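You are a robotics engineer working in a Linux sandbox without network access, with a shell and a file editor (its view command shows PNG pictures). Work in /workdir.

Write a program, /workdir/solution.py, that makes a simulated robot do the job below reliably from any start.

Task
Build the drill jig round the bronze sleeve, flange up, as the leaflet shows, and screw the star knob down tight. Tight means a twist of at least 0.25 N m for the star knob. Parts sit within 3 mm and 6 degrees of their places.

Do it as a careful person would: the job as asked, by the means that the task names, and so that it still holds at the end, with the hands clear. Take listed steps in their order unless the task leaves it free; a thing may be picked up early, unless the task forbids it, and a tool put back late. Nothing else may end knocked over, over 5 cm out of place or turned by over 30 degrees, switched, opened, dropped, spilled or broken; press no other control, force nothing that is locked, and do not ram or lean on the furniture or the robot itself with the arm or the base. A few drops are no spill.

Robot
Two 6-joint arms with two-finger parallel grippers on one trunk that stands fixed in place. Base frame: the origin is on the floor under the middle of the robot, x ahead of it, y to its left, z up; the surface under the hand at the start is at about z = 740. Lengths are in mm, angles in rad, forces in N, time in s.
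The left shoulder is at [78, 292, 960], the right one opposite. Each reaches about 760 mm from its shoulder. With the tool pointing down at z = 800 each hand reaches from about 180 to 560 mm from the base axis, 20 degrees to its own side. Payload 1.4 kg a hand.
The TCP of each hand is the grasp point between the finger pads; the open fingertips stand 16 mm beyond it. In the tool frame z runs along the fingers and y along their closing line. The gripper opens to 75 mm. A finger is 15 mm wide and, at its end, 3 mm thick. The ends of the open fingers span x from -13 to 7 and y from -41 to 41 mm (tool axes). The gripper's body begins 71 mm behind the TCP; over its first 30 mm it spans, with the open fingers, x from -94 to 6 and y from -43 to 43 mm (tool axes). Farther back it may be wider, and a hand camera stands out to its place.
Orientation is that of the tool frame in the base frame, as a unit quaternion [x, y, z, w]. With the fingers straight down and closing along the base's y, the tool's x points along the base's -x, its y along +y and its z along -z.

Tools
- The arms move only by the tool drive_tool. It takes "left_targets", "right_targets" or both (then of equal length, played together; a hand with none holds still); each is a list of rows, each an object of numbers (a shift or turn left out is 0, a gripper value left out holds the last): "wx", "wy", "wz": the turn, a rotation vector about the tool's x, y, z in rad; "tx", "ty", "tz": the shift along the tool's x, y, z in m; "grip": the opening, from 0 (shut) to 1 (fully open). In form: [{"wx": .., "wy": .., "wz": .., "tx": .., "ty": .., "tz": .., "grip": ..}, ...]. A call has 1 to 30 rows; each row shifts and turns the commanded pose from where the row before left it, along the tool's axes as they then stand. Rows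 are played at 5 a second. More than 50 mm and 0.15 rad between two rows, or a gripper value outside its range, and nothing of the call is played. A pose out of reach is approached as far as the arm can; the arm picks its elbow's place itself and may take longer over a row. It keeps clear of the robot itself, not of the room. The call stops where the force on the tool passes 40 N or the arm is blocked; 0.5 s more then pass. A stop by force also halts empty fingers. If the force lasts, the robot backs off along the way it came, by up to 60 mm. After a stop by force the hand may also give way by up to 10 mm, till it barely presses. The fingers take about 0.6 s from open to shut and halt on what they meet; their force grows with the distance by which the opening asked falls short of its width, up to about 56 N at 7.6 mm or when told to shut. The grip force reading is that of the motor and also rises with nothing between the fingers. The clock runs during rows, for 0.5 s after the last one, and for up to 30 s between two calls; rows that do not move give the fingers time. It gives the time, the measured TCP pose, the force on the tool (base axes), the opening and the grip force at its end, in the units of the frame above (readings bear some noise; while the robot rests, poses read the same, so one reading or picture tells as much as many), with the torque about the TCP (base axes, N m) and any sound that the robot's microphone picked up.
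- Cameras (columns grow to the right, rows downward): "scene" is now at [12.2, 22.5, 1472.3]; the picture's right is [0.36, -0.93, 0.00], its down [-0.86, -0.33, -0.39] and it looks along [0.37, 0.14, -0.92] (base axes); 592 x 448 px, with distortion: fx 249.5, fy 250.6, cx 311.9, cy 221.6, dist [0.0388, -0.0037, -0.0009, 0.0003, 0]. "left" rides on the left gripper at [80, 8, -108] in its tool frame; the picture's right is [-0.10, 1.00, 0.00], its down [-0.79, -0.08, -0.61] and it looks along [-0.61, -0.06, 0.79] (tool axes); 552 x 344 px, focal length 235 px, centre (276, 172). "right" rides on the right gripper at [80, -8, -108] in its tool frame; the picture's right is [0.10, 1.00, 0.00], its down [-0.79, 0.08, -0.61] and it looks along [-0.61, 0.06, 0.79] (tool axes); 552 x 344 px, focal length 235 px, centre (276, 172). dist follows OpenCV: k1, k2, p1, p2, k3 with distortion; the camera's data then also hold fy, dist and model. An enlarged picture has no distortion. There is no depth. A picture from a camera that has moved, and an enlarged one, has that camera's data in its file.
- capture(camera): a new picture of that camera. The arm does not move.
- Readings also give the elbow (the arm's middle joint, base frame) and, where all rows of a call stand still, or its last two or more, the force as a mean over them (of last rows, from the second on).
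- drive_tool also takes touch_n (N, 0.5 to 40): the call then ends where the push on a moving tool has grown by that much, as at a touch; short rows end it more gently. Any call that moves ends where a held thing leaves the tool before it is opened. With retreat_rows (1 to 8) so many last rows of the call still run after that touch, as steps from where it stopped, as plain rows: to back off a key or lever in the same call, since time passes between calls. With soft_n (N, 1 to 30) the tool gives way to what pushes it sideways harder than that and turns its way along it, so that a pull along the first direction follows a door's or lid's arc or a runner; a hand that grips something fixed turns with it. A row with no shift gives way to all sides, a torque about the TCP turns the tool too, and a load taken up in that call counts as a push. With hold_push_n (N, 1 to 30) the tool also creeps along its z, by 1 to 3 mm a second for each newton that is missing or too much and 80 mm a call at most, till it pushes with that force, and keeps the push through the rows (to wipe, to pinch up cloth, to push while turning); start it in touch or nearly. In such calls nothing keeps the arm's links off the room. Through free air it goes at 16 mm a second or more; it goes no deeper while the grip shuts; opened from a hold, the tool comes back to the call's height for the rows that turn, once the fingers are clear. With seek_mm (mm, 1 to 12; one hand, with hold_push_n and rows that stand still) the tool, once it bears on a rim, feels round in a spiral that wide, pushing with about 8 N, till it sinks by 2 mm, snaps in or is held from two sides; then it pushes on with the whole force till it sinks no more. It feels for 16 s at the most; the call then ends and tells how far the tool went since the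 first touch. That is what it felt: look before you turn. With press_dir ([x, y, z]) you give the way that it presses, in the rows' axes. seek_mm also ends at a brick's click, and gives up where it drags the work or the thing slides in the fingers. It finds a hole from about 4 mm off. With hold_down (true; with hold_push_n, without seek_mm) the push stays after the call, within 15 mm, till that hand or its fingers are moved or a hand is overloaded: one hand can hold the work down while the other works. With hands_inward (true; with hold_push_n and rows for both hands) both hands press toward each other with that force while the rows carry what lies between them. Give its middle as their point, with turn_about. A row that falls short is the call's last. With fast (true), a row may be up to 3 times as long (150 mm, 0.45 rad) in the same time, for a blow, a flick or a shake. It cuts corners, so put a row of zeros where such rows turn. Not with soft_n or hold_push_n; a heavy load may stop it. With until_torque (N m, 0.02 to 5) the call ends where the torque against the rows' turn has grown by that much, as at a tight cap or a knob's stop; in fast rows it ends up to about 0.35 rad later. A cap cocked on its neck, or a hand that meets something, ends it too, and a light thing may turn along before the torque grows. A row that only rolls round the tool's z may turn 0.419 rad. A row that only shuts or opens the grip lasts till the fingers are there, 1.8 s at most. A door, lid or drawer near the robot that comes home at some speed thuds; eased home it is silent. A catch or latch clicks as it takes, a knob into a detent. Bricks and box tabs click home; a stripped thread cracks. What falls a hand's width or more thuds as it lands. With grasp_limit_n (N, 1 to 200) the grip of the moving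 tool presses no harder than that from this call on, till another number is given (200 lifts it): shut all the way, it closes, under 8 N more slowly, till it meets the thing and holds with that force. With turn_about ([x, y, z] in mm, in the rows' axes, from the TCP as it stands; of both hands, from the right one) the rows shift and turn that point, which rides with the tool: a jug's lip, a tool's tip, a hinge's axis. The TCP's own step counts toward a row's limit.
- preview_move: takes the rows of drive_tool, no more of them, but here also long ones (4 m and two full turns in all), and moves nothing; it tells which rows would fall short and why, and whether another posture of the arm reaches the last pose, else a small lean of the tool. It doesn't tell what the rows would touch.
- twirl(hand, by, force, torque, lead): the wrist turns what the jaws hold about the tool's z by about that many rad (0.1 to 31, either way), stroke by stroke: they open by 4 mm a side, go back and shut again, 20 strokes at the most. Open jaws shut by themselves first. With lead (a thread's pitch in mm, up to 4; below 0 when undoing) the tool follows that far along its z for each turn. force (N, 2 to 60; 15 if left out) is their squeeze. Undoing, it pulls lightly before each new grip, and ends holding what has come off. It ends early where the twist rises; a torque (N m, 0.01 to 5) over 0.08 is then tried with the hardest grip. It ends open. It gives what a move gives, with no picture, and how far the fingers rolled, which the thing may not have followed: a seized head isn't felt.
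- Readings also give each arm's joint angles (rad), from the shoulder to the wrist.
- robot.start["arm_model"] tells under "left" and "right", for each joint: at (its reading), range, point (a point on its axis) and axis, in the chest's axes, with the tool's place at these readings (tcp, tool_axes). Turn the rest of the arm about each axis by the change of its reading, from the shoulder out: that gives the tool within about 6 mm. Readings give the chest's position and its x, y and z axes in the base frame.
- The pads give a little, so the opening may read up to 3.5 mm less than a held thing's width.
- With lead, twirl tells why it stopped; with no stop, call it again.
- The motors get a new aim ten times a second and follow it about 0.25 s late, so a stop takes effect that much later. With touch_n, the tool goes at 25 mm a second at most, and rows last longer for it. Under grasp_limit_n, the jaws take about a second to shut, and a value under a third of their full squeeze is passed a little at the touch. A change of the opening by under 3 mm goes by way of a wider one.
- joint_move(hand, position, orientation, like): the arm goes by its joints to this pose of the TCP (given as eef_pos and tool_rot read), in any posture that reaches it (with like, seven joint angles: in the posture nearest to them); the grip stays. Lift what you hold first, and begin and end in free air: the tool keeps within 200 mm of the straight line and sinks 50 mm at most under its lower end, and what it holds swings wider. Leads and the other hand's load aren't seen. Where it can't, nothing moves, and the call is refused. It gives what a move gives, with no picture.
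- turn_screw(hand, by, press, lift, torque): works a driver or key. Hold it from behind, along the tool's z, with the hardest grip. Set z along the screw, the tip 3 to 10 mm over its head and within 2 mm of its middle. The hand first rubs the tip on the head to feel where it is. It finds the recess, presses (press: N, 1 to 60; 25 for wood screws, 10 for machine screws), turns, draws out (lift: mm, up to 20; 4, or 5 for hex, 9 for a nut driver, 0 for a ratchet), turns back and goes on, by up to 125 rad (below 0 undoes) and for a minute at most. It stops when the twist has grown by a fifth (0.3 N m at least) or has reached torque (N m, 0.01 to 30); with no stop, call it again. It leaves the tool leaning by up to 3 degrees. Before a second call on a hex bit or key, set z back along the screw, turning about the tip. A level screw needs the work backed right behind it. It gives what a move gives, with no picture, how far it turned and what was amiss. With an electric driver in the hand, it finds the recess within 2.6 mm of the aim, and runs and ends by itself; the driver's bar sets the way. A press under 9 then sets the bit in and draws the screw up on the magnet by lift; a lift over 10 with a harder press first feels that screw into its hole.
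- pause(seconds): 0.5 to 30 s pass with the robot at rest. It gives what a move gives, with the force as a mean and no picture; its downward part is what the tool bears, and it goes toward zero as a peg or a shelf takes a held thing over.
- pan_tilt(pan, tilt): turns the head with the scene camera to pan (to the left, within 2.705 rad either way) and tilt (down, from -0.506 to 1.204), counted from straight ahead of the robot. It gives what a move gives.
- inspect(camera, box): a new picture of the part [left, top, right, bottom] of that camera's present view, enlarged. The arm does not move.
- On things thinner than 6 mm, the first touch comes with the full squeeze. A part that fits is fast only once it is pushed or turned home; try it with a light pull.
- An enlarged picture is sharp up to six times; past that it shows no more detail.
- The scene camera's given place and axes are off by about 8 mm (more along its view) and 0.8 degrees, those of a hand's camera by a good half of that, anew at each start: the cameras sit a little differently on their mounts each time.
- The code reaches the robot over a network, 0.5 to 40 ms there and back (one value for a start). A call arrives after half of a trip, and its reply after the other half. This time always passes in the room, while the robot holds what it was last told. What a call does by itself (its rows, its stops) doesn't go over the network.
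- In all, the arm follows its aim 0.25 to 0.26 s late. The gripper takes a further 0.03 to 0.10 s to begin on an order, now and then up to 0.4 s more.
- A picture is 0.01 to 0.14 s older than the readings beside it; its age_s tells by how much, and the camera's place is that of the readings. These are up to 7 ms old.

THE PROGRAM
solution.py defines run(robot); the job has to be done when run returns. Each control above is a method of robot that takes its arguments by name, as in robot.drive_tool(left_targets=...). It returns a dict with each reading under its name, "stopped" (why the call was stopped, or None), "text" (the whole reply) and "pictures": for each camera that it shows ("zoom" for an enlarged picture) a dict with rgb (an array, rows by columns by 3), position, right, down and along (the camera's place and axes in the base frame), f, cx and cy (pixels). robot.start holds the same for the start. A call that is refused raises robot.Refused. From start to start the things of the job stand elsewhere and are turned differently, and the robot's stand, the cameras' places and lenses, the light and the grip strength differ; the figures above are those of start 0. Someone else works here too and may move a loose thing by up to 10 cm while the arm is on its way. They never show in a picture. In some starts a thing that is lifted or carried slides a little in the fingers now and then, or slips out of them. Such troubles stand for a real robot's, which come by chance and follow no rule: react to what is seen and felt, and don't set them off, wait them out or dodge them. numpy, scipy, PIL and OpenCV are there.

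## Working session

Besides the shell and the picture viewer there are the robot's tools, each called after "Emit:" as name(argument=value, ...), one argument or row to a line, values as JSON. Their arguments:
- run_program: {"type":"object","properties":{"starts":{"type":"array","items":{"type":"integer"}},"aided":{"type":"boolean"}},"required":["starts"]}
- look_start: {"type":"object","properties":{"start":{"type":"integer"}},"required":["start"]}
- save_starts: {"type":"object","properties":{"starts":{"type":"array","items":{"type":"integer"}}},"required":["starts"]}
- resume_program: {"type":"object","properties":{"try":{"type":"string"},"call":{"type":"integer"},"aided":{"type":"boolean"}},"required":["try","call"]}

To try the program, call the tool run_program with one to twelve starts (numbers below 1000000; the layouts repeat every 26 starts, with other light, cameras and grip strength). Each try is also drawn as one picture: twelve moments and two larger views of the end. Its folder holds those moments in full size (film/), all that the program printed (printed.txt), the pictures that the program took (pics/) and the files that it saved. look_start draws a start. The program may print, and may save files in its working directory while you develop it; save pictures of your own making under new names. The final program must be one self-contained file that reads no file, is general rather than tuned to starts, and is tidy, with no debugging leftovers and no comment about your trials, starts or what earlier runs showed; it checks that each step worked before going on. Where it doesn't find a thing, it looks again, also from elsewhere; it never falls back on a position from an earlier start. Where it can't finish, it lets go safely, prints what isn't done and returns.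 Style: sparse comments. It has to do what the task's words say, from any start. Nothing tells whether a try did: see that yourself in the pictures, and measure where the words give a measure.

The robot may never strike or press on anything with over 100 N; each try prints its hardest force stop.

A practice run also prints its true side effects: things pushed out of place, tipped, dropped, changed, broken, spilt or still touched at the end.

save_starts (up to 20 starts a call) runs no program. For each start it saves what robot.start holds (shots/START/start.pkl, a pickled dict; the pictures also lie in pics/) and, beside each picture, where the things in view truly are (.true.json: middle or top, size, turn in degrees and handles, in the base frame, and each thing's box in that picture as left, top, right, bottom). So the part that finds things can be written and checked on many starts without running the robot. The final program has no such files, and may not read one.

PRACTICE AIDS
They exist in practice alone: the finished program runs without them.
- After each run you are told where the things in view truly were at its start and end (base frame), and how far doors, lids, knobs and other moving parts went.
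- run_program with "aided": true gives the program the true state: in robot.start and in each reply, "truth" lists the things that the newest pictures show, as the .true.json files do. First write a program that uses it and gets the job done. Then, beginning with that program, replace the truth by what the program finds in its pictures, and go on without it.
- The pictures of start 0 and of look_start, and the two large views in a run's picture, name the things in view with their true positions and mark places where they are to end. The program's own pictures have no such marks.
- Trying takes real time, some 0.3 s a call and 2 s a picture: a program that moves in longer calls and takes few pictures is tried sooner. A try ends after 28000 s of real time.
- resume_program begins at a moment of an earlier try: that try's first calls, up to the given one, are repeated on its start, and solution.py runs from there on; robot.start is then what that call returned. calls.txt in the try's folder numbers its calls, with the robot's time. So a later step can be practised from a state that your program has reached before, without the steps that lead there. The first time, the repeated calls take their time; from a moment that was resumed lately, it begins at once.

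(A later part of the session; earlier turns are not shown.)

```bash
cd /workdir/dev; cat world.py plan.py
```

```text
class Sighting:
    def __init__(self, pic, fit, stand):
        self.joints, self.in_camera, self.stand = pic.joints, inv(pic.place) @ fit.T, stand
        cov = 2 * fit.cov + np.diag([0.8, 0.8, 0.8, 0.003, 0.003, 0.003]) ** 2
        self.weight = np.linalg.inv(np.linalg.cholesky(cov))


def clearance(T, opening, points, load=None, floor=-np.inf):
    """Room between the hand at T, with its load (shape, pose in the hand), and the points and a floor."""
    local = (points - T[:3, 3]) @ T[:3, :3]
    local = local[(local[:, 2] < 160) & (np.abs(local[:, :2]) < 150).all(1)]
    hand = hand_shape(int(opening))
    room = min(hand.distance(local), apply(T, hand.skin)[:, 2].min() - floor)
    if load:
        shape, grasp = load
        room = min(room, shape.distance(apply(inv(grasp), local)), apply(T @ grasp, shape.skin)[:, 2].min() - floor)
    return room


class Bench:
    """The two arms and what they know of the table."""

    def __init__(self, robot):
        self.robot = robot
        self.arms = [Arm(robot, hand) for hand in SIDE]
        self.things, self.hints = [], []
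        self.table = self.jig = self.busy = self.trying = self.trouble = None
        self.done, self.slid, self.anchored, self.pending = 0, False, False, False
        self.grudges = Counter()

    def of_kind(self, kind):
        return [t for t in self.things if t.kind == kind]

    def obstacles(self, *but):
        """Points on all things; one that has gone astray may be anywhere near."""
        around = [np.zeros(3)] + [rz(a)[:, 0] * r for r in (50, 100) for a in np.arange(0, 6.2, np.pi / 4)]
        return np.vstack([np.zeros((0, 3))] + [t.points() + d for t in self.things if t not in but
                                               for d in (around if t.doubt == ASTRAY else around[:1])])

    def covers(self, pic, arm, *but):
        out = [(t.shape, t.T, 0.5 + t.doubt / 4) for t in self.things if t not in but and t.doubt < ASTRAY]
        if arm.load and arm.load.thing not in but:
            out.append((arm.load.thing.shape, pic.tool @ arm.load.grasp, 1.0))
        return out + [(hand_shape(int(round(arm.width())), False), pic.tool, 1.0)]

    def missing(self):
        kinds = ["base", "holder"] + [step.kind for step in STEPS[self.done:]]
        for thing in self.things:
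            if thing.kind in kinds:
                kinds.remove(thing.kind)
        return kinds

    def take_stock(self, pics, **view):
        """Add the missing things that these pictures show."""
        plan = Plan(pics, self.table, **view)
        if self.table is None:
            self.table = plan.table()
        if not self.things:
            self.things = plan.leaflet(self.table) or [t for t in self.hints if t.kind == "leaflet"]
        hands = [Thing("hand", arm.pose(), hand_shape(75)) for arm in self.arms]
        LOG.clear()  #D
        for thing in plan.things(self.table, self.things, self.missing(), self.hints, hands):
            if thing.kind == "base" and self.jig:
                self.jig.T, self.jig.doubt = thing.T, thing.doubt
            self.jig = self.jig or (thing if thing.kind == "base" else None)
            self.things.append(self.jig if thing.kind == "base" else thing)
        show_stock(self, plan)  #D

    def survey(self, pan=0.1, anew=True):
        """Look over the table with the head's camera."""
        for arm in self.arms:
            self.park(arm)
        if anew:
            self.hints, self.things = [t for t in [self.jig] if t] + [t for t in self.things if t is not self.jig], []
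        self.robot.pan_tilt(pan=pan, tilt=1.0)
        whole = Picture(self.robot.capture(camera="scene")["pictures"]["scene"])
        boxes = [[10, 10, *(whole.size - 10)]]
        for x in ((160, 480), (460, 820)):
            for y in ((-600, -240), (-260, 70), (50, 380), (360, 720)):
                uv = np.clip(whole.project(box(x, y, [TABLE])), 0, whole.size)
                boxes += [[*uv.min(0), *uv.max(0)]] if np.ptp(uv, axis=0).min() > 20 else []
        self.take_stock([Picture(self.robot.inspect(camera="scene", box=[float(v) for v in b])["pictures"]["zoom"]) for b in boxes])

    def hunt(self, kind):
        """Look for a missing thing again, with the head turned and then with the hands' cameras."""
        for pan in (0.1, 0.7, -0.5):
            if kind in self.missing():
                self.survey(pan, anew=False)
        for arm in self.arms:
            for bearing, reach in ((-0.6, 520), (0.0, 520), (0.6, 520), (-0.7, 330), (0.3, 330)):
                target = np.r_[arm.shoulder + reach * rz(bearing * SIDE[arm.hand])[:2, 0], TABLE]
                q = next(self.viewpoints(arm, target, (380, 450), 50), None)
                if q is not None and kind in self.missing():
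                    self.switch(arm)
                    self.travel(arm, fk(arm.hand, q))
                    pics = [arm.photo([u, v, u + 290, v + 180]) for u in (0, 262) for v in (0, 110)]
                    self.take_stock(pics, low=target[:2] - 300, high=target[:2] + 300)
        if kind in self.missing():
            raise Setback(f"the {kind} is nowhere to be seen")

    def switch(self, arm):
        """Only one arm works over the table at a time."""
        if self.busy not in (None, arm):
            self.park(self.busy)
            for thing in self.things:
                thing.doubt = max(thing.doubt, SCENE_DOUBT)
        self.busy = arm

    def travel(self, arm, goal):
        """Take the hand to goal on the lowest way that keeps clear of everything."""
        points, end = self.obstacles(), arm.nearest(goal)
        load = arm.load and (arm.load.thing.shape, arm.load.grasp)
        margin = 22.0 if arm.sightings else 45.0
        A, B = arm.target(), fk(arm.hand, end)

        def room(T):
            return clearance(T, max(arm.width(), arm.opening), points, load, TABLE + 12)

        ends = [(T[:3, 3], room(T) - 1.5) for T in (A, B)]
        best = None
        for level in TABLE + np.array([0, 60, 85, 110, 140, 170, 200, 240, 280, 330]):
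            up, down = (arm.line(T, shifted(T, UP * max(level - T[2, 3], 0)), 20) for T in (A, B))
            n = max(steps_between(fk(arm.hand, up[-1]), fk(arm.hand, down[-1]), 28, 0.11),
                    int(np.abs(up[-1] - down[-1]).max() / 0.1))
            path = up + list(np.linspace(up[-1], down[-1], n + 1)) + down[::-1] + [end]
            poses = [fk(arm.hand, q) for q in path]
            spare = min(room(T) - min([margin] + [r + 0.15 * np.linalg.norm(T[:3, 3] - p) for p, r in ends])
                        for U, V in zip([A] + poses, poses) for T in (blend(U, V, 0.5), V))
            spare = min(spare, min(map(arm.trunk_room, path)) + 8)
            if best is None or spare > best[0] + 0.5:
                best = spare, path
            if spare >= 0:
                break
        if best[0] < 0: print("tight travel", round(best[0], 1))  #D
        if not arm.play(best[1]) and arm.reply["stopped"]:
            raise Setback("the hand met something on its way")
        arm.check_order()

    def park(self, arm):
        side = SIDE[arm.hand]
        rest = pose(tool_axes(0.8 * side, 0.1), [215, 520 * side, 1000])
        if np.linalg.norm(arm.target()[:3, 3] - rest[:3, 3]) > 30:
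            self.travel(arm, rest)

    def viewpoints(self, arm, target, distances, margin):
        """Joint angles from which the hand's camera sees the target well."""
        points = self.obstacles()
        toward = np.arctan2(*(target[:2] - arm.shoulder)[::-1])
        for distance in distances:
            for lean in np.radians([0, 12, -12, 25, 38]):
                for turn in np.radians([0, 30, -30, 60, -60, 90, -90]):
                    R = tool_axes(toward + turn, lean)
                    T = pose(R, target - R @ (MOUNT[arm.hand][:3, 3] + distance * np.array([-0.42, 0, 0.91])))
                    q = arm.solve(T, 0.08)
                    if q is not None and clearance(T, 75, points, floor=TABLE + 20) > margin:
                        yield q

    def calibrate(self, arm, base, views=6):
        """Look at the base from several sides to learn how far the arm's readings are off."""
        stand, used, lost, misses = [upright(base.T), 60.0, 0.1], [], False, 0
        for attempt in range(views + 6):
            known = len(arm.sightings) >= 2 and not lost
            options = []
            for distances in ((250, 300), (350, 400), (450, 520), (600, 700)):
                if len(options) < 8 and (known or distances[0] > 300):
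                    options += self.viewpoints(arm, apply(base.T, 50 * UP), distances, 25 if known else 50)
            q = max(options, key=lambda q: min([np.linalg.norm((q - u) * [2, 1, 1, 1.5, 1.5, 0.8]) for u in used], default=-abs(q[5])))
            used.append(q)
            self.travel(arm, fk(arm.hand, q))
            if arm.finger_mount is None and not arm.find_fingers():
                continue
            radius = 25 if known else 140
            pic = arm.zoom(base.points(), radius * 0.7)
            covers = self.covers(pic, arm, base)[0 if known else -1:]
            turns, lifts = ((0,), (0,)) if known else ((0, -0.1, 0.1, -0.2, 0.2), (0, -15, 15, -30, 30))
            poses = [base.T @ pose(rz(a), z * UP) for a in turns for z in lifts]
            fit = search(pic, base.shape, poses, radius, [20, 20, 20, 0.08, 0.08, 0.08], covers, 12, 5)
            keep("cal", pic, base.shape, fit.T, covers)  #D
            lost = fit.support < 0.55
            if lost:
                print("cal lost", fit.support)  #D
                misses += 1
                if misses > 2:
                    break
                continue
            arm.sightings.append(Sighting(pic, fit, stand))
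            while arm.calibrate() > 7 and len(arm.sightings) > 1:
                print("dropping a sighting")  #D
                del arm.sightings[[s.stand is stand for s in arm.sightings].index(True)]
            seen = fk(arm.hand, pic.joints + arm.offsets) @ arm.mount @ inv(pic.place) @ fit.T
            base.T = upright(seen)
            print("cal", arm.hand, "%.2f" % fit.support, "worst %.1f" % arm.calibrate(), np.degrees(arm.offsets), seen[:3, 3], np.degrees(seen[:2, 2]))  #D
            if sum(s.stand is stand for s in arm.sightings) >= views:
                return stand
        arm.sightings, base.doubt = [], ASTRAY
        raise Setback("the base was not seen")

    def use(self, arm):
        """Make this the working arm; tells whether it was ready for work."""
        self.switch(arm)
        if arm.sightings:
            return True
        surveyed = self.jig.T
        stand = self.calibrate(arm, self.jig)
        D = inv(surveyed) @ self.jig.T
        if np.hypot(*D[:2, 3]) > 45 or abs(yaw_of(D)) > 0.1:
            self.survey()
            surveyed = self.jig.T
        stand[:] = upright(surveyed), 7.0, 0.02
        arm.calibrate()
        print("calibrated", np.degrees(arm.offsets))  #D
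        self.jig.T, self.jig.doubt = upright(surveyed), SCENE_DOUBT
        return False


PINCH, NIP = np.array([1.0, 0.0, 7.0]), np.array([1.5, 0.0, 9.5])
BULK = hand_shape(75).skin[hand_shape(75).skin[:, 2] < -30]
LEANS = np.radians([10, 0, -13, 20, 28, 36, 44, 50, 54, 57, 62, 68])
ALL_LEANS = np.radians(np.arange(-178, 180, 4))
KNOB_REACH = 405.0
FIXED = ("base", "holder", "pillar", "leaflet")
# lean: of the hand against the part's axis; turn: from the part's own frame, or the fixture's, to the frame as held.
Way = namedtuple("Way", "cost arm lean turn")
Move = namedtuple("Move", "cost thing arm lean turn spot")
Drag = namedtuple("Drag", "cost thing arm axes shift blockers")


def grasp_for(thing, lean):
    """The part's pose in the tool frame; a fallen part is taken with the very fingertips."""
    R = tool_axes(0, lean)
    if not thing.standing():
        return inv(pose(R, np.clip(thing.shape.height - 8.5, 8.5, 65) * UP - R @ NIP))
    drop = -((np.array([[7, 0, 15], [-3.7, 0, 15]]) - PINCH) @ R.T)[:, 2].min()
    T = pose(R, (thing.tips + drop) * UP - R @ PINCH)
    rise = np.clip(5.5 - apply(T, BULK)[:, 2].min(), 0, np.clip(thing.shape.height - thing.tips - 9, 0, 4))
    return inv(shifted(T, rise * UP))


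def pressing(thing, axes, shift):
    """The tool's pose and opening with which the fingertips bear on top of a part that is to be drawn along."""
    skin, tips = apply(thing.level(), thing.shape.skin), box((-3.7, 7.1), (-2.8, 2.8), [15]) @ axes.T
    crest = skin[skin[:, 2] > skin[:, 2].max() - 1.5].mean(0)
    if not thing.lying():
        crest[:2] = thing.middle()[:2] - 7 * (thing.shape.height > 20) * unit(shift[:2])
    return pose(axes, crest - tips[tips[:, 2] < tips[:, 2].min() + 1].mean(0)), 0.4 * thing.width * thing.lying()


def attitude(thing, grasp, tilt):
    """Cost and pose of the held part set on the table as near that tilt as the hand's bulk allows."""
    for miss in (0, 0.05, -0.05, 0.1, -0.1, 0.15, -0.15, 0.2, -0.2) + (0.27, -0.27) * bool(tilt):
        for sense in (1, -1):
            T = resting(thing.shape, np.zeros(2), 0, sense * (tilt + miss))
            if apply(T @ inv(grasp), BULK)[:, 2].min() > TABLE + 5:
                return 10 * abs(miss), T
    return np.inf, None


def cheapest(options):
    return min((o for o in options if o and o[0] < np.inf), key=lambda o: o[0], default=None)


def off_reach(arm, xy, lean):
    """By how many mm a place is outside the range where the arm works best with that lean."""
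    return np.maximum(np.abs(np.linalg.norm(xy - arm.shoulder, axis=-1) - 340 - 160 * np.clip(lean, 0, 0.6)) - 50, 0)


def swept(thing, shift):
    """The sides (normal and offset) of the area that a sliding thing passes over."""
    foot = thing.points()[:, :2]
    return ConvexHull(np.vstack([foot, foot + shift[:2]])).equations


def gap_to(area, points):
    return (points[:, :2] @ area[:, :2].T + area[:, 2]).max(1).min()


def gap_to_line(a, b, points):
    share = np.clip((points - a) @ (b - a) / np.square(b - a).sum(), 0, 1)
    return np.linalg.norm(points - a - share[:, None] * (b - a), axis=1).min(initial=np.inf)


class Planner(Bench):
    """Weighs the ways to take, carry and fit the parts."""

    def posture(self, arm, tools):
        """The cost of taking the tool to each of these poses, infinite if the arm cannot."""
        joints = []
        for T in tools:
            joints.append(arm.solve(T))
            if joints[-1] is None:
                return np.inf
        joints = np.array(joints)
        elbow, play = joints[:, 2].min(), min((joints - Q_LOW).min(), (Q_HIGH - joints).min())
        return 5 * max(0, 1.0 - elbow) + 20 * max(0, 0.62 - elbow) + 6 * max(0, 0.12 - play) + 0.15 * np.abs(joints[:, 5]).max() ** 2

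    def strain(self, arm, thing, places, grasp, others, fixture=None):
        """The cost of holding a part at each of these poses, infinite if that cannot be done."""
        tools, own = [P @ inv(grasp) for P in places], apply(places[0], thing.shape.skin)
        floor = TABLE if fixture else own[:, 2].min()
        cost = self.posture(arm, tools) if apply(tools[0], BULK)[:, 2].min() > floor + 3.5 else np.inf
        if cost == np.inf:
            return cost
        opening, others = thing.gape(10), others[others[:, 2] > floor + 2]
        room = min(clearance(T, opening, others) for T in tools)
        if room < 1.5 or clearance(tools[0], opening, own) < 1:
            return np.inf
        if fixture:
            points = fixture.points()
            high = points[points[:, 2] > places[0][2, 3] + thing.tips - 1]
            tight = min(clearance(T, w, high) for T in tools for w in (thing.width, opening))
            if tight < 3.5 or clearance(tools[0], thing.width, points) < 1.5:
                return np.inf
            eye = apply(inv(fixture.T) @ tools[-1], MOUNT[arm.hand][:3, 3])
            cost += 5 * fixture.shape.hides(eye, apply(inv(fixture.T) @ places[-1], thing.shape.skin[::3]), 1.0).mean()
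            cost += 0.4 * max(0, 9 - tight)
        else:
            cost += 0.2 * max(0, 15 - gap_to_line(apply(tools[0], MOUNT[arm.hand][:3, 3]), own.mean(0), others))
        return cost + 0.15 * max(0, 24 - room)

    def nearby(self, xy, *but):
        points = self.obstacles(*but)
        return points[np.hypot(*(points[:, :2] - xy[:2]).T) < 330]

    def best_pick(self, arm, thing, lean, shifts=None, but=()):
        T = thing.level()
        grasp, others = grasp_for(thing, lean), self.nearby(T[:3, 3], thing, *but)
        shifts = [0 * UP, (22 if thing.kind == "pillar" else 8) * UP] if shifts is None else shifts
        grudge = self.grudges[thing.kind, arm.hand, lean]
        ways = [Way(grudge + self.strain(arm, thing, [shifted(T @ turn, d) for d in shifts], grasp, others), arm, lean, turn)
                for turn in thing.turns()]
        return min(ways, key=lambda w: w.cost)

    def best_fit(self, arm, thing, grasp, step, fixture):
        """Cost and turn of the best way to bring a held part to its seat."""
        heights = np.linspace(step.seat, step.entries[0] + 10, 2 + int((step.entries[0] - step.seat) / 40))
        others, T = self.nearby(fixture.T[:3, 3], thing, fixture), fixture.level()
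        strokes = (0, -0.5, -1.0, -1.5) if step.kind == "knob" else (0,)
        ways = []
        for yaw in np.arange(0, 6.28, np.pi if step.kind == "plate" else np.pi / 12):
            places = [T @ pose(rz(yaw + a), [step.x, 0, z]) for a in strokes for z in heights]
            cost = self.strain(arm, thing, places, grasp, others, fixture)
            if cost < np.inf and arm.solve(T @ pose(rz(yaw), [step.x, 0, look_height(step)]) @ inv(grasp)) is None:
                cost += 1.5
            ways.append((cost, pose(rz(yaw))))
        return min(ways, key=lambda w: w[0])

    def ways_to_fit(self, thing, step):
        leans = {"knob": [0.0], "pillar": LEANS, "bush": LEANS[:8]}.get(step.kind, LEANS[:5])
        if not thing.standing():
            leans = np.radians([44, 50, 58, 62, 68, -28, -34, -42, -48])
        ways, easy = [], 0.55 if step.kind == "pillar" else 0.36
        for arm in self.arms:
            for lean in leans:
                cost, turn = self.best_fit(arm, thing, grasp_for(thing, lean), step, self.jig)
                cost += abs(lean - 0.15) + 6 * np.clip(lean - easy, 0, 0.5) + 4 * (step.kind == "bush" and lean > 0.55)
                cost += 0.5 * (arm is not self.busy) + (not arm.sightings)
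                ways += [Way(cost, arm, lean, turn)] if cost < np.inf else []
        return sorted(ways, key=lambda w: w.cost)

    def spots(self, thing, arm, lean, keep_off=None):
        """Free places on the table within the arm's easy reach, each with a rough cost."""
        radius = min(np.hypot(*thing.shape.skin[:, :2].T).max(), 45)
        grid = np.array([(x, y) for x in range(270, 600, 25) for y in range(-550, 560, 25)], float)
        room = cKDTree(self.obstacles(thing)[:, :2]).query(grid)[0] - radius
        rim = np.array([cv2.pointPolygonTest(self.table, tuple(p), True) for p in grid]) - radius
        cost = off_reach(arm, grid, lean) / 50 + np.maximum(70 - room, 0) / 20
        cost += np.maximum(110 - rim, 0) / 40 + np.hypot(*(grid - thing.T[:2, 3]).T) / 500
        return [(c, p) for c, p, r, e in zip(cost, grid, room, rim) if r > 22 and e > 35
                and (keep_off is None or gap_to(keep_off, p[None]) > radius + 45)]

    def ways_to_place(self, arm, thing, grasp, attitude, spot):
        """Cost and pose of each way to set the held part on a spot."""
        others, ways = self.nearby(spot, thing), []
        for yaw in np.arange(0, 6.28, np.pi / 12):
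            T = pose(rz(yaw), [*spot, 0]) @ attitude
            cost = self.strain(arm, thing, [T, shifted(T, 22 * UP)], grasp, others)
            if cost < np.inf and thing.shape.distance(apply(inv(T), others)) > 18:
                ways.append((cost, T))
        return sorted(ways, key=lambda w: w[0])

    def best_ferry(self, thing, arms, sequels, keep_off=None, tilt=0.0):
        """The best move of a part to a spot and a tilt where one of the sequels (ways to go on) can take it."""
        picks, moves = [], []
        for lean in LEANS if thing.standing() else ALL_LEANS:
            askew, T = attitude(thing, grasp_for(thing, lean), tilt)
            for arm in arms if T is not None else ():
                way = self.best_pick(arm, thing, lean)
                slant = np.arccos(-(T @ inv(grasp_for(thing, lean)))[2, 2])
                picks.append((way.cost + askew + abs(slant - 0.15) + 15 * max(slant - 0.75, 0) + (not arm.sightings), way, T, slant))
        picks.sort(key=lambda p: p[0])
        best_of_each = [p for arm in arms for p in [p for p in picks if p[1].arm is arm and p[0] < np.inf][:2]]
        for picking, pick, held, slant in best_of_each:
            def rough(spot):
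                return spot[0] + min((w.cost + off_reach(w.arm, spot[1], w.lean) / 40 for w in sequels), default=0)

            for cost, spot in sorted(self.spots(thing, pick.arm, slant, keep_off), key=rough)[:6]:
                ways = self.ways_to_place(pick.arm, thing, grasp_for(thing, pick.lean), held, spot)
                for placing, T in ways[:10 if tilt or thing.kind == "plate" else 1]:
                    after = Thing(thing.kind, settled(thing.shape, T, tilt))
                    then = min((w.cost + self.best_pick(w.arm, after, w.lean, but=[thing]).cost for w in sequels[:4]), default=0)
                    moves.append(Move(3 + picking + 0.5 * cost + placing + then, thing, pick.arm, pick.lean, pick.turn, T))
        return cheapest(moves)

    def best_laying(self, thing, arms, keep_off=None):
        """The best move that leaves a fallen part lying so that it can be stood up next."""
        moves = []
        for tilt in [a for a in LOOKS[thing.kind].tilts if a < np.pi]:
            sequels = [Way(0, arm, lean, None) for arm in self.arms for lean in (tilt - 0.56, 0.84 - tilt)]
            moves.append(self.best_ferry(thing, arms, sequels, keep_off, tilt))
        return cheapest(moves)

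    def best_move(self, step, thing, arms):
        """Straight to the jig if that is easy enough, else by way of a spot where the part can be taken anew."""
        if not thing.standing() and step.kind != "pillar":
            ways = self.ways_to_fit(Thing(thing.kind, upright(thing.T)), step)
            return self.best_ferry(thing, arms, ways) or self.best_laying(thing, arms)
        ways = self.ways_to_fit(thing, step)
        move = cheapest(Move(w.cost + self.best_pick(w.arm, thing, w.lean).cost, thing, w.arm, w.lean, w.turn, None)
                        for w in ways if w.arm in arms)
        if not ways or (move and move.cost < 4 + ways[0].cost) or (step.kind == "pillar" and thing.standing()):
            return move
        if not thing.standing():
            ways = [w for w in ways if w.lean > 1.0 or w.lean < -0.7]
        return cheapest([move, ways and self.best_ferry(thing, arms, ways, tilt=np.pi / 2 * (not thing.standing()))])

    def best_clearing(self, thing, arms, area):
        return self.best_ferry(thing, arms, [], area) or (not thing.standing() and self.best_laying(thing, arms, area))

    def blockers(self, thing, shift, margin):
        here, area = swept(thing, 0 * UP), swept(thing, shift)
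        return [t for t in self.things if t is not thing and gap_to(area, t.points()) < min(margin, gap_to(here, t.points()) - 2)]

    def plight(self, thing, shift, others):
        """How hard a part would be to take after that shift; long parts are easier where they point at a shoulder."""
        xy, axis = (thing.middle() + shift)[:2], thing.T[:2, 0 if thing.kind == "plate" else 2]
        ways = [xy - arm.shoulder for arm in self.arms]
        reach = min(np.hypot(*d) + 110 * abs(unit(d) @ [axis[1], -axis[0]]) for d in ways)
        gap = others.query(thing.points()[::3, :2] + shift[:2])[0].min()
        return max(reach - 570, 0) / 25 + max(270 - xy[0], 0) / 15 + max(35 - gap, 0) / 4

    def best_press(self, thing, shift, blockers):
        """Cost, arm and tool axes of the best way to draw a part along."""
        others, floor, ways = self.nearby(thing.middle(), thing, *blockers), thing.points()[:, 2].min(), []
        for arm in self.arms:
            toward = np.arctan2(*(thing.middle()[:2] - arm.shoulder)[::-1])
            if thing.lying():
                axes = [tool_axes(yaw_of(thing.level()) + a, lean) for a in (0, np.pi) for lean in LEANS[:9]]
            else:
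                axes = [tool_axes(toward + a, lean) @ rz(roll) for a in (0, -0.4, 0.4) for lean in LEANS[:9] for roll in (0, -1.5, 1.5)]
            for R in axes:
                T, opening = pressing(thing, R, shift)
                cost = self.posture(arm, [shifted(T, d) for d in (0 * UP, 25 * UP, shift)])
                if cost < np.inf:
                    room = min(clearance(shifted(T, s * shift), opening, others[others[:, 2] > floor + 2]) for s in (0, 0.5, 1))
                    room = min(room, apply(T, BULK)[:, 2].min() - floor - 2)
                    ways += [(cost + 0.15 * max(0, 24 - room) + 1 + R[2, 2] + (not arm.sightings), arm, R)] * int(room > 1.5)
        return cheapest(ways)

    def best_drag(self, thing):
        """The best way to draw a part that is hard to take to where that is easier."""
        if thing.standing() and thing.kind in ("sleeve", "pillar", "bush"):
            return None
        options, now = [], self.plight(thing, 0 * UP, cKDTree(self.obstacles(thing)[:, :2]))
        for shift in [length * rz(a)[:, 0] for length in (25, 50, 80, 110) for a in np.arange(0, 6.2, np.pi / 8)]:
            blockers = self.blockers(thing, shift, 10)
            rim = min(cv2.pointPolygonTest(self.table, (p[0], p[1]), True) for p in thing.points()[::5] + shift)
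            if rim > 20 and not any(t.kind in FIXED for t in blockers):
                then = self.plight(thing, shift, cKDTree(self.obstacles(thing, *blockers)[:, :2]))
                options += [(then + np.linalg.norm(shift) / 70 + 4 * len(blockers), shift, blockers)] * int(then < now - 0.9)
        return cheapest(Drag(cost + way[0], thing, *way[1:], shift, blockers) for cost, shift, blockers in sorted(options, key=lambda o: o[0])[:8]
                        for way in [self.best_press(thing, shift, blockers)] if way)

    def pillars_fit(self, limit):
        """Whether an arm can take each pillar straight to its hole, since they cannot be stood on the table."""
        pillars = [t for t in self.of_kind("pillar") if t.standing()]
        pillars.sort(key=lambda t: -min(np.hypot(*(t.T[:2, 3] - arm.shoulder)) for arm in self.arms))
        shape, moves = self.jig.shape, []
        for count, step in enumerate(STEPS):
            if pillars and step.kind == "pillar" and count >= self.done:
                self.jig.shape = built(count)
                moves.append(self.best_move(step, pillars[0], self.arms))
        self.jig.shape = shape
        return all(move and move.cost < limit for move in moves)

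    def jig_in_reach(self):
        slack = 25 * (self.slid or self.done > 0)
        reach = min(np.hypot(*(self.jig.T[:2, 3] - arm.shoulder)) for arm in self.arms)
        return 230 - slack < reach < KNOB_REACH + slack and self.jig.T[0, 3] > 275 - slack and self.pillars_fit(10 + slack)

    def best_slide(self):
        """Where to slide the jig: the shift, the way to hold it and the things that are in the way."""
        jig, start, options = self.jig, self.jig.T, []
        corners = apply(start, box((-80, 80), (-45, 45), [0]))
        for x in range(300, 480, 20):
            for y in range(-400, 401, 20):
                shift = np.array([x - start[0, 3], y - start[1, 3], 0])
                near, far = sorted(np.hypot(*([x, y] - arm.shoulder)) for arm in self.arms)
                if not 280 < near < KNOB_REACH - 20 or not 15 < np.linalg.norm(shift) < 400:
                    continue
                rim = min(cv2.pointPolygonTest(self.table, (p[0], p[1]), True) for p in corners + shift)
                blockers = self.blockers(jig, shift, 18)
                if rim > 20 and not any(t.kind in FIXED for t in blockers):
                    room = gap_to(swept(Thing("base", shifted(start, shift)), 0 * UP), self.obstacles(jig, *blockers))
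                    cost = np.linalg.norm(shift) / 100 + 2.5 * len(blockers) + max(near - 350, 0) / 40 + max(far - 540, 0) / 100
                    options.append((cost + max(35 - room, 0) / 15, shift, blockers))
        tried = []
        for _, shift, blockers in sorted(options, key=lambda o: o[0]):
            if len(tried) > 12 or any(np.linalg.norm(shift - other) < 35 for other in tried):
                continue
            tried.append(shift)
            shifts = np.linspace(0 * UP, shift, 2 + int(np.linalg.norm(shift) / 60))
            way = cheapest(w._replace(cost=w.cost + abs(w.lean - 0.15) + (not arm.sightings)) for arm in self.arms
                           for lean in LEANS for w in [self.best_pick(arm, jig, lean, shifts, blockers)])
            jig.T, things = shifted(start, shift), self.things
            self.things = [t for t in things if t not in blockers]
            fits = way and self.pillars_fit(10)
            jig.T, self.things = start, things
            if fits:
                return shift, way, blockers
        return None
```

```bash
cd /workdir/dev; sed -n 1,360p job.py
```

```text
TIGHT, PATIENCE = 0.55, 45
PECKS = np.array([(0, 0), (-1.5, 0), (0.7, 1.3), (0.7, -1.3), (-0.8, 1.4), (-0.8, -1.4), (1.6, 0)])


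class Load:
    """A held part and its pose in the hand."""

    def __init__(self, thing, grasp):
        self.thing, self.grasp, self.threaded, self.stowings = thing, grasp, False, 0

    def lean(self):
        return np.arctan2(-self.grasp[0, 2], -self.grasp[2, 2])

    def tool(self, T):
        return T @ inv(self.grasp)

    def squared(self):
        """The grasp with the part turned about its own axis till its y axis lies along the closing line."""
        return self.grasp @ pose(rz(np.arctan2(-self.grasp[1, 0], self.grasp[1, 1])))


def swivelled(T, angle, about):
    return pose(rz(angle), about - rz(angle) @ about) @ T


def holding(thing, way):
    return thing.level() @ way.turn @ inv(grasp_for(thing, way.lean))


class Handler(Planner):
    """Takes, carries and stands things."""

    def sight(self, arm, thing, radius):
        """The best fit of a thing within radius of its supposed place, in the hand's camera."""
        pic = arm.zoom(thing.points(), 0.8 * radius + 4)
        covers, rough = self.covers(pic, arm, thing), radius > 10
        T, give = (thing.T, 0.05) if thing.lying() else (thing.level(), 0.008)
        turns = (0, -0.2, 0.2, -0.4, 0.4) if thing.lying() else SWIVELS.get(thing.kind, (0,))
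        poses = [shifted(swivelled(T, a, thing.middle()), z * UP) for a in turns for z in (0, -8, 8)]
        spread = [radius, radius, min(radius / 2, 5), give, give, 0.2 if len(turns) > 1 else 1e-4]
        fit = search(pic, thing.shape, poses if rough else poses[:1], radius, spread, covers, 10, slack=0.006)
        if rough and LOOKS[thing.kind].tilts and fit.support < (0.6 if thing.standing() else 0.8):
            xy, levels = thing.middle()[:2], thing.points()[:, 2].min() + np.array([0, -9, 9, 20])
            poses = [resting(thing.shape, xy, a, level=z) for z in levels for a in SWIVELS.get(thing.kind, (0,))]
            other = max(search(pic, thing.shape, poses, radius, [radius, radius, 5, 0.008, 0.008, 0.2], covers, 10, slack=0.004),
                        fallen_fit(pic, thing.kind, xy, levels, radius, covers), key=lambda f: f.support * (f.seen > 25))
            print("  other state %.2f / %.2f" % (other.support, fit.support), other.seen, other.T[:3, 2])  #D
            fit = other if other.support > max(fit.support + 0.06, 0.58) else fit
        keep("locate " + thing.kind, pic, thing.shape, fit.T, covers)  #D
        print("  locate", thing.kind, "%.2f" % fit.support, fit.seen, fit.T[:3, 3], fit.T[:3, 3] - thing.T[:3, 3], "" if fit.T[2, 2] > .95 else fit.T[:3, 2])  #D
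        return fit

    def locate(self, arm, thing, radius):
        """Put a thing's place right; gives how far it was off."""
        fit = self.sight(arm, thing, radius)
        if fit.support < 0.47 or fit.seen < 25:
            thing.doubt = ASTRAY
            raise Setback(f"the {thing.kind} is not where it was")
        middle = apply(fit.T, UP * thing.shape.height / 2)
        twin = min(self.of_kind(thing.kind), key=lambda t: np.linalg.norm(t.middle() - middle))
        error = middle - twin.middle()
        twin.T, thing.T, thing.doubt = thing.T, fit.T, 3.0
        return error

    def regard(self, arm, thing, tool):
        """Bring the open hand near that pose and find the thing; what was surveyed with it is off by as much."""
        back = 50 + thing.points()[:, 2].max() - apply(tool, 15 * UP)[2]
        arm.opening = 75
        self.travel(arm, shifted(tool, -back * unit(tool[:3, 2] - 0.5 * UP)))
        steady = thing.doubt >= SCENE_DOUBT and thing.standing()
        error = self.locate(arm, thing, 12 + 2 * thing.doubt) * [1, 1, 0]
        for other in self.things:
            if steady and other.doubt >= SCENE_DOUBT and np.linalg.norm(error) < 25:
                other.T = shifted(other.T, error)

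    def close_in(self, arm, thing, way):
        """Bring the open fingers round a thing; tells whether it stayed in sight and in its place."""
        def tool(z=0.0):
            return shifted(holding(thing, way), z * UP)

        def in_place(radius):
            fit = self.sight(arm, thing, radius)
            if fit.seen >= 25:
                thing.T, thing.doubt = (fit.T, 3.0) if fit.support >= 0.42 else (thing.T, SCENE_DOUBT - 1)
            return fit.support >= 0.42 or fit.seen < 25

        over = min(thing.points()[:, 2].max() - apply(tool(), 15 * UP)[2], 42) + 10
        others = self.nearby(thing.T[:3, 3], thing)
        others = others[others[:, 2] > thing.points()[:, 2].min() + 2]
        arm.opening = thing.gape(next((spare for spare in (22, 16) if clearance(tool(), thing.gape(spare), others) > 6), 10))
        self.travel(arm, tool(over))
        arm.settle(tool(over), PINCH, 2.0, 4.0)
        if not in_place(6):
            return False
        arm.settle(tool(9), PINCH, 1.5, 3.0, first=1.4)
        if not thing.standing() and not in_place(4):
            return False
        for _ in range(3):
            arm.settle(tool(), PINCH, 0.9, 1.5, first=1.2)
            seen = in_place(4)
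            miss = np.linalg.norm(apply(arm.pose(), PINCH) - apply(tool(), PINCH))
            print("  at grasp", apply(arm.pose(), PINCH) - apply(tool(), PINCH))  #D
            if not seen or miss < 2.0:
                break
        if seen and miss < 4.0:
            return True
        self.withdraw(arm, over)
        return False

    def take_hold(self, arm, thing, way):
        """Shut the fingers on a thing; gives its pose in the hand."""
        place = thing.T if thing.kind == "knob" and thing.lying() else thing.level()
        grasp, opening = inv(arm.pose()) @ place @ way.turn, arm.opening
        grasp[1, 3] -= apply(grasp, UP * thing.shape.height / 2)[1]
        arm.grip(thing.gape(5))
        arm.grip(0, grasp_limit_n=200)
        print("  width", arm.width(), arm.reply[arm.hand + "_finger_force"])  #D
        if not thing.width - 5 < arm.width() < thing.gape(3):
            arm.grip(opening)
            self.withdraw(arm, 30)
            raise Setback(f"the fingers missed the {thing.kind}")
        return grasp

    def check_hold(self, arm):
        if arm.width() < arm.load.thing.width - 6:
            raise Setback(f"the {arm.load.thing.kind} slipped out")

    def view_load(self, arm):
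        """See how the held part sits in the hand."""
        self.check_hold(arm)
        thing, grasp = arm.load.thing, arm.load.grasp
        pic = arm.zoom(apply(arm.pose() @ grasp, thing.shape.skin), 7)
        covers, T, axes = self.covers(pic, arm, thing), pic.tool @ grasp, pic.tool[:3, :3]
        spread = [4, 1, 4, 0.015, 0.1, 0.02 if thing.standing() else 0.05]
        fit = fit_shape(pic, thing.shape, T, spread, covers, 14, axes=axes)
        if fit.support < 0.65:
            swung = [pic.tool @ nudge(np.eye(4), np.array([0, 0, z, 0, a, 0]), PINCH) @ grasp @ pose(rz(spin))
                     for a in (-0.6, -0.45, -0.3, -0.15, 0, 0.15, 0.3, 0.45, 0.6) for z in (-4, 0, 4, 8)
                     for spin in (SWIVELS["knob"] if thing.kind == "knob" and thing.lying() else (0,))]
            fit = max([fit] + [fit_shape(pic, thing.shape, U, spread, covers, 10, axes=axes)
                               for _, U in scan(pic, thing.shape, swung, 9, covers, 5)], key=lambda f: f.support)
        keep("load " + thing.kind, pic, thing.shape, fit.T, covers)  #D
        D = inv(T) @ fit.T  #D
        print("  load %.2f" % fit.support, fit.seen, D[:3, 3], np.degrees(rotvec(D[:3, :3])), arm.width())  #D
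        if fit.support > 0.4:
            arm.load.grasp = inv(pic.tool) @ fit.T

    def lift(self, arm, thing, way):
        """Take a part and lift it clear."""
        arm.load = Load(thing, self.take_hold(arm, thing, way))
        self.things.remove(thing)
        start = arm.pose()
        arm.force_at = apply(arm.load.grasp, UP * thing.shape.height / 2)
        arm.ease(shifted(start, 3 * UP), 1.0, force=WEIGHTS[thing.kind] * UP)
        if thing.kind == "pillar" and thing.standing():
            arm.ease(shifted(start, 22 * UP), 1.5)
        clear = fk(arm.hand, arm.nearest(shifted(start, 42 * UP)))
        arm.straight(clear, 8)
        self.check_hold(arm)
        arm.settle(clear, PINCH, 3.0, 4.0, first=1.5)
        self.view_load(arm)

    def let_go(self, arm, thing):
        """Take the strain off the arm and open the fingers a little."""
        arm.play([arm.joints()] * 5, force=np.zeros(3))
        arm.load = None
        arm.grip(thing.gape(9))

    def withdraw(self, arm, rise=25.0):
        arm.ease(shifted(arm.target(), rise * UP), 4.0)

    def resting_place(self, arm, wish):
        """The tilt and pose at which the part, as it is now held, can be set down; like wish if that is given."""
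        thing, grasp = arm.load.thing, arm.load.squared()
        wished = np.pi / 2 * (thing.kind == "pillar") if wish is None else np.arccos(min(wish[2, 2], 1))
        for tilt in sorted([0.0] + [a for a in LOOKS[thing.kind].tilts if a < np.pi], key=lambda a: abs(a - wished)):
            held = attitude(thing, grasp, tilt)[1]
            if held is None:
                continue
            if wish is not None:
                ways = self.ways_to_place(arm, thing, grasp, held, apply(wish, UP * thing.shape.height / 2)[:2])
                if ways:
                    return tilt, min(ways, key=lambda w: w[0] + 8 * angle_between(w[1], wish))[1]
            spots = sorted(self.spots(thing, arm, np.arccos(-(held @ inv(grasp))[2, 2])), key=lambda s: s[0])[:12]
            best = cheapest((cost + rough, T) for rough, xy in spots for cost, T in self.ways_to_place(arm, thing, grasp, held, xy)[:1])
            if best:
                return tilt, best[1]
        raise Setback(f"there is no room to put the {thing.kind} down")

    def put_down(self, arm, wish=None):
        """Set the held part on the table."""
        load, thing = arm.load, arm.load.thing
        for _ in range(3):
            grasp = load.squared()
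            tilt, spot = self.resting_place(arm, wish)
            self.travel(arm, shifted(spot, 28 * UP) @ inv(grasp))
            arm.settle(shifted(spot, 28 * UP) @ inv(grasp), PINCH, 3.0, 4.0)
            self.view_load(arm)
            if angle_between(grasp, load.squared()) < 0.06:
                break
        height = np.inf
        for depth in (12, 3, -5, -13, -21, -29):
            arm.ease(shifted(spot, depth * UP) @ inv(load.squared()), 2.0, force=(WEIGHTS[thing.kind] - 1.5) * UP)
            self.check_hold(arm)
            before, height = height, apply(arm.pose() @ load.grasp, thing.shape.skin)[:, 2].min()
            print("  down", depth, height - TABLE)  #D
            if before - height < 2.5:
                break
        else:
            raise Setback("the table was not felt")
        arm.ease(arm.pose(), force=-0.5 * UP)
        thing.T, thing.doubt = settled(thing.shape, arm.pose() @ (load.squared() if tilt else load.grasp), tilt), 3.0
        self.let_go(arm, thing)
        self.things.append(thing)
        self.withdraw(arm, thing.points()[:, 2].max() + 15 - apply(arm.pose(), 15 * UP)[2])
        self.locate(arm, thing, 8 if spot[2, 2] > 0.999 else 25)

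    def drag(self, arm, thing, axes, shift):
        """Press the fingertips on a part and draw it over the table."""
        def tool(z):
            return shifted(pressing(thing, axes, shift)[0], z * UP)

        self.regard(arm, thing, tool(0))
        arm.opening, arm.force_at = pressing(thing, axes, shift)[1], 15 * UP
        self.travel(arm, tool(14))
        for z in (14, 5):
            arm.settle(tool(z), arm.force_at, 1.2, 2.5)
            self.locate(arm, thing, 6)
        arm.settle(tool(2), arm.force_at, 1.0, 2.5, first=1.2)
        start, press = tool(-1), -(2.5 + 0.6 * WEIGHTS[thing.kind]) * UP
        arm.ease(start, 0.8, force=press)
        pull = 0.45 * (WEIGHTS[thing.kind] - press[2]) * unit(shift)
        print("  pressed", arm.pose()[:3, 3] - start[:3, 3])  #D
        arm.ease(shifted(start, 6 * unit(shift)), 1.0, force=press + pull)
        arm.ease(shifted(start, shift), 2.5)
        print("  dragged", arm.pose()[:3, 3] - start[:3, 3])  #D
        keep("dragged", arm.zoom(shifted(thing.T, shift)[None, :3, 3], 60))  #D
        thing.T = shifted(thing.T, (arm.pose() - start)[:3, 3] * [1, 1, 0])
        arm.ease(arm.pose(), force=np.zeros(3))
        self.withdraw(arm, 35)

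    def slide(self, arm, way, shift):
        """Draw the jig over the table, taking part of its weight as long as the fingers hold the base itself."""
        jig = self.jig
        grasp = self.take_hold(arm, jig, way)
        start, relief = arm.pose(), 11.0 * (self.done < 2)
        arm.force_at, pull = PINCH, 0.3 * (WEIGHTS["base"] - relief) * unit(shift)
        arm.ease(start, force=relief * UP)
        for share in np.linspace(0, 1, 2 + int(np.linalg.norm(shift) / 25))[1:]:
            goal = shifted(start, share * shift)
            moved = arm.ease(goal, 3.0, force=relief * UP + pull)
            lag = apply(goal, PINCH) - apply(arm.pose(), PINCH)
            print("  slide", lag, pull, np.degrees(rotvec(arm.pose()[:3, :3] @ goal[:3, :3].T)), arm.width(), arm.reply[arm.hand + "_contact_force"])  #D
            pull = pull + 0.2 * lag * [1, 1, 0]
            if not moved or np.linalg.norm(pull) > 25 or arm.width() < jig.width - 6:
                break
        jig.T, jig.doubt = upright(arm.pose() @ grasp @ inv(way.turn), jig.T[2, 3]), 6.0
        self.slid = True
        arm.ease(arm.pose(), force=np.zeros(3))
        self.let_go(arm, jig)
        arm.grip(jig.gape(22))
        self.withdraw(arm, STUD_TOP + 15 - jig.tips)
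        self.locate(arm, jig, 15)


class Fitting:
    """Brings a held part to its seat on a fixture; turn is the one that suits the planned grasp."""

    def __init__(self, job, arm, load, step, fixture, turn, planned):
        self.job, self.arm, self.load, self.thing = job, arm, load, load.thing
        self.step, self.fixture, self.yaw, self.planned = step, fixture, yaw_of(turn), planned
        self.weight = WEIGHTS[step.kind]

    def place(self, z, dx=0.0, dy=0.0):
        return self.fixture.T @ pose(rz(self.yaw), [self.step.x, 0, 0]) @ pose(p=[dx, dy, z])

    def tool(self, z, dx=0.0, dy=0.0):
        return self.load.tool(self.place(z, dx, dy))

    def part(self):
        """The part's pose over its hole or pin."""
        return inv(self.place(0)) @ self.arm.pose() @ self.load.grasp

    def view_fixture(self, *hiding):
        fixture, arm, rough = self.fixture, self.arm, self.fixture.doubt > 2
        pic = arm.zoom(fixture.points(), 4 + fixture.doubt)
        covers, T = self.job.covers(pic, arm, fixture) + list(hiding), fixture.level()
        fit = Fit(T, 0.0, 1000, None) if rough else fit_shape(pic, fixture.shape, T, [2, 2, 2, 0.006, 0.006, 0.02], covers, 8)
        if fit.seen < 60 or (fit.seen < 150 and fit.support < 0.45):
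            return pic
        for radius, turns, lifts in ((8 + 2 * fixture.doubt, (0,), (0, -5, 5)), (40, (0, -0.1, 0.1), (0, -8, 8, -16, 16))):
            if fit.support < 0.45:
                poses = [T @ pose(rz(a), z * UP) for a in turns for z in lifts]
                fit = search(pic, fixture.shape, poses, radius, [6, 6, 4, 0.006, 0.006, 0.04], covers, 8)
        keep("jig", pic, fixture.shape, fit.T, covers)  #D
        print("  jig %.2f" % fit.support, fit.seen, fit.T[:3, 3] - fixture.T[:3, 3], np.degrees(fit.T[:2, 2]))  #D
        if fit.support < 0.45 or fit.seen < 30:
            fixture.doubt = ASTRAY
            raise Setback(f"the {fixture.kind} is not where it was")
        fixture.T, fixture.doubt = fit.T, 2.0
        return pic

    def look(self, at_load):
        self.job.check_hold(self.arm)
        if at_load:
            self.job.view_load(self.arm)
        self.view_fixture()
        print("  part at", self.part()[:3, 3], np.degrees(rotvec(self.part()[:3, :3])))  #D
        return self.part()

    def hover(self, z, dy, within, at_load):
        """Come to rest with the part at that height; tells whether it is seen to be in line."""
        for _ in range(3):
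            self.arm.settle(self.tool(z, 0, dy), self.load.grasp[:3, 3], 0.6 * within, first=1.3)
            D, at_load = self.look(at_load), False
            off = max(np.hypot(D[0, 3], D[1, 3] - dy) / within, angle_between(D, np.eye(4)) / 0.017)
            if off < 1 or self.swung():
                break
        return off < 2.5

    def swung(self):
        """Whether the part has turned so far in the fingers that its way has to be planned anew."""
        return self.part()[2, 3] > self.step.entries[0] - 3 and angle_between(self.planned, self.load.grasp) > 0.07

    def aside(self):
        """The side from which a plate comes in, so that it does not hide the pins."""
        sides = (-1, 1) if self.step.kind == "plate" else (0,)
        return min(sides, key=lambda k: abs(np.linalg.norm(self.tool(0, 0, 60 * k)[:2, 3] - self.arm.shoulder) - 330))

    def approach(self):
        """Come to rest over the fixture."""
        arm, height = self.arm, look_height(self.step)
        for _ in range(3):
            if angle_between(self.planned, self.load.grasp) > 0.07:
                cost, turn = self.job.best_fit(arm, self.thing, self.load.grasp, self.step, self.fixture)
                print("  replanned", cost, np.degrees([angle_between(self.planned, self.load.grasp), yaw_of(turn)]))  #D
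                if cost == np.inf:
                    raise Setback(f"the {self.step.kind} has turned in the fingers")
                self.yaw, self.planned = yaw_of(turn), self.load.grasp
            places = [self.tool(height, 0, dy * self.aside()) for dy in (70, 55, 42)]
            over = next((T for T in places if arm.solve(T) is not None), places[-1])
            self.fixture.doubt = max(self.fixture.doubt, 4.0)
            self.job.travel(arm, over)
            arm.settle(over, self.load.grasp[:3, 3], 3.0, 4.0)
            self.look(True)
            if not self.swung():
                return

    def entered(self, entry):
        self.job.check_hold(self.arm)
        return self.part()[2, 3] < entry - 4.5 and np.hypot(*self.part()[:2, 3]) < 8

    def enter(self, entry):
        """Get past a height where a hole has to meet a pin, pecking round the place if need be."""
        arm, pecks = self.arm, 0
        within = 2.0 if entry == STUD_TOP and self.step.kind in ("ring", "sleeve") else 1.0
        for attempt in range(len(PECKS)):
            if self.swung():
```

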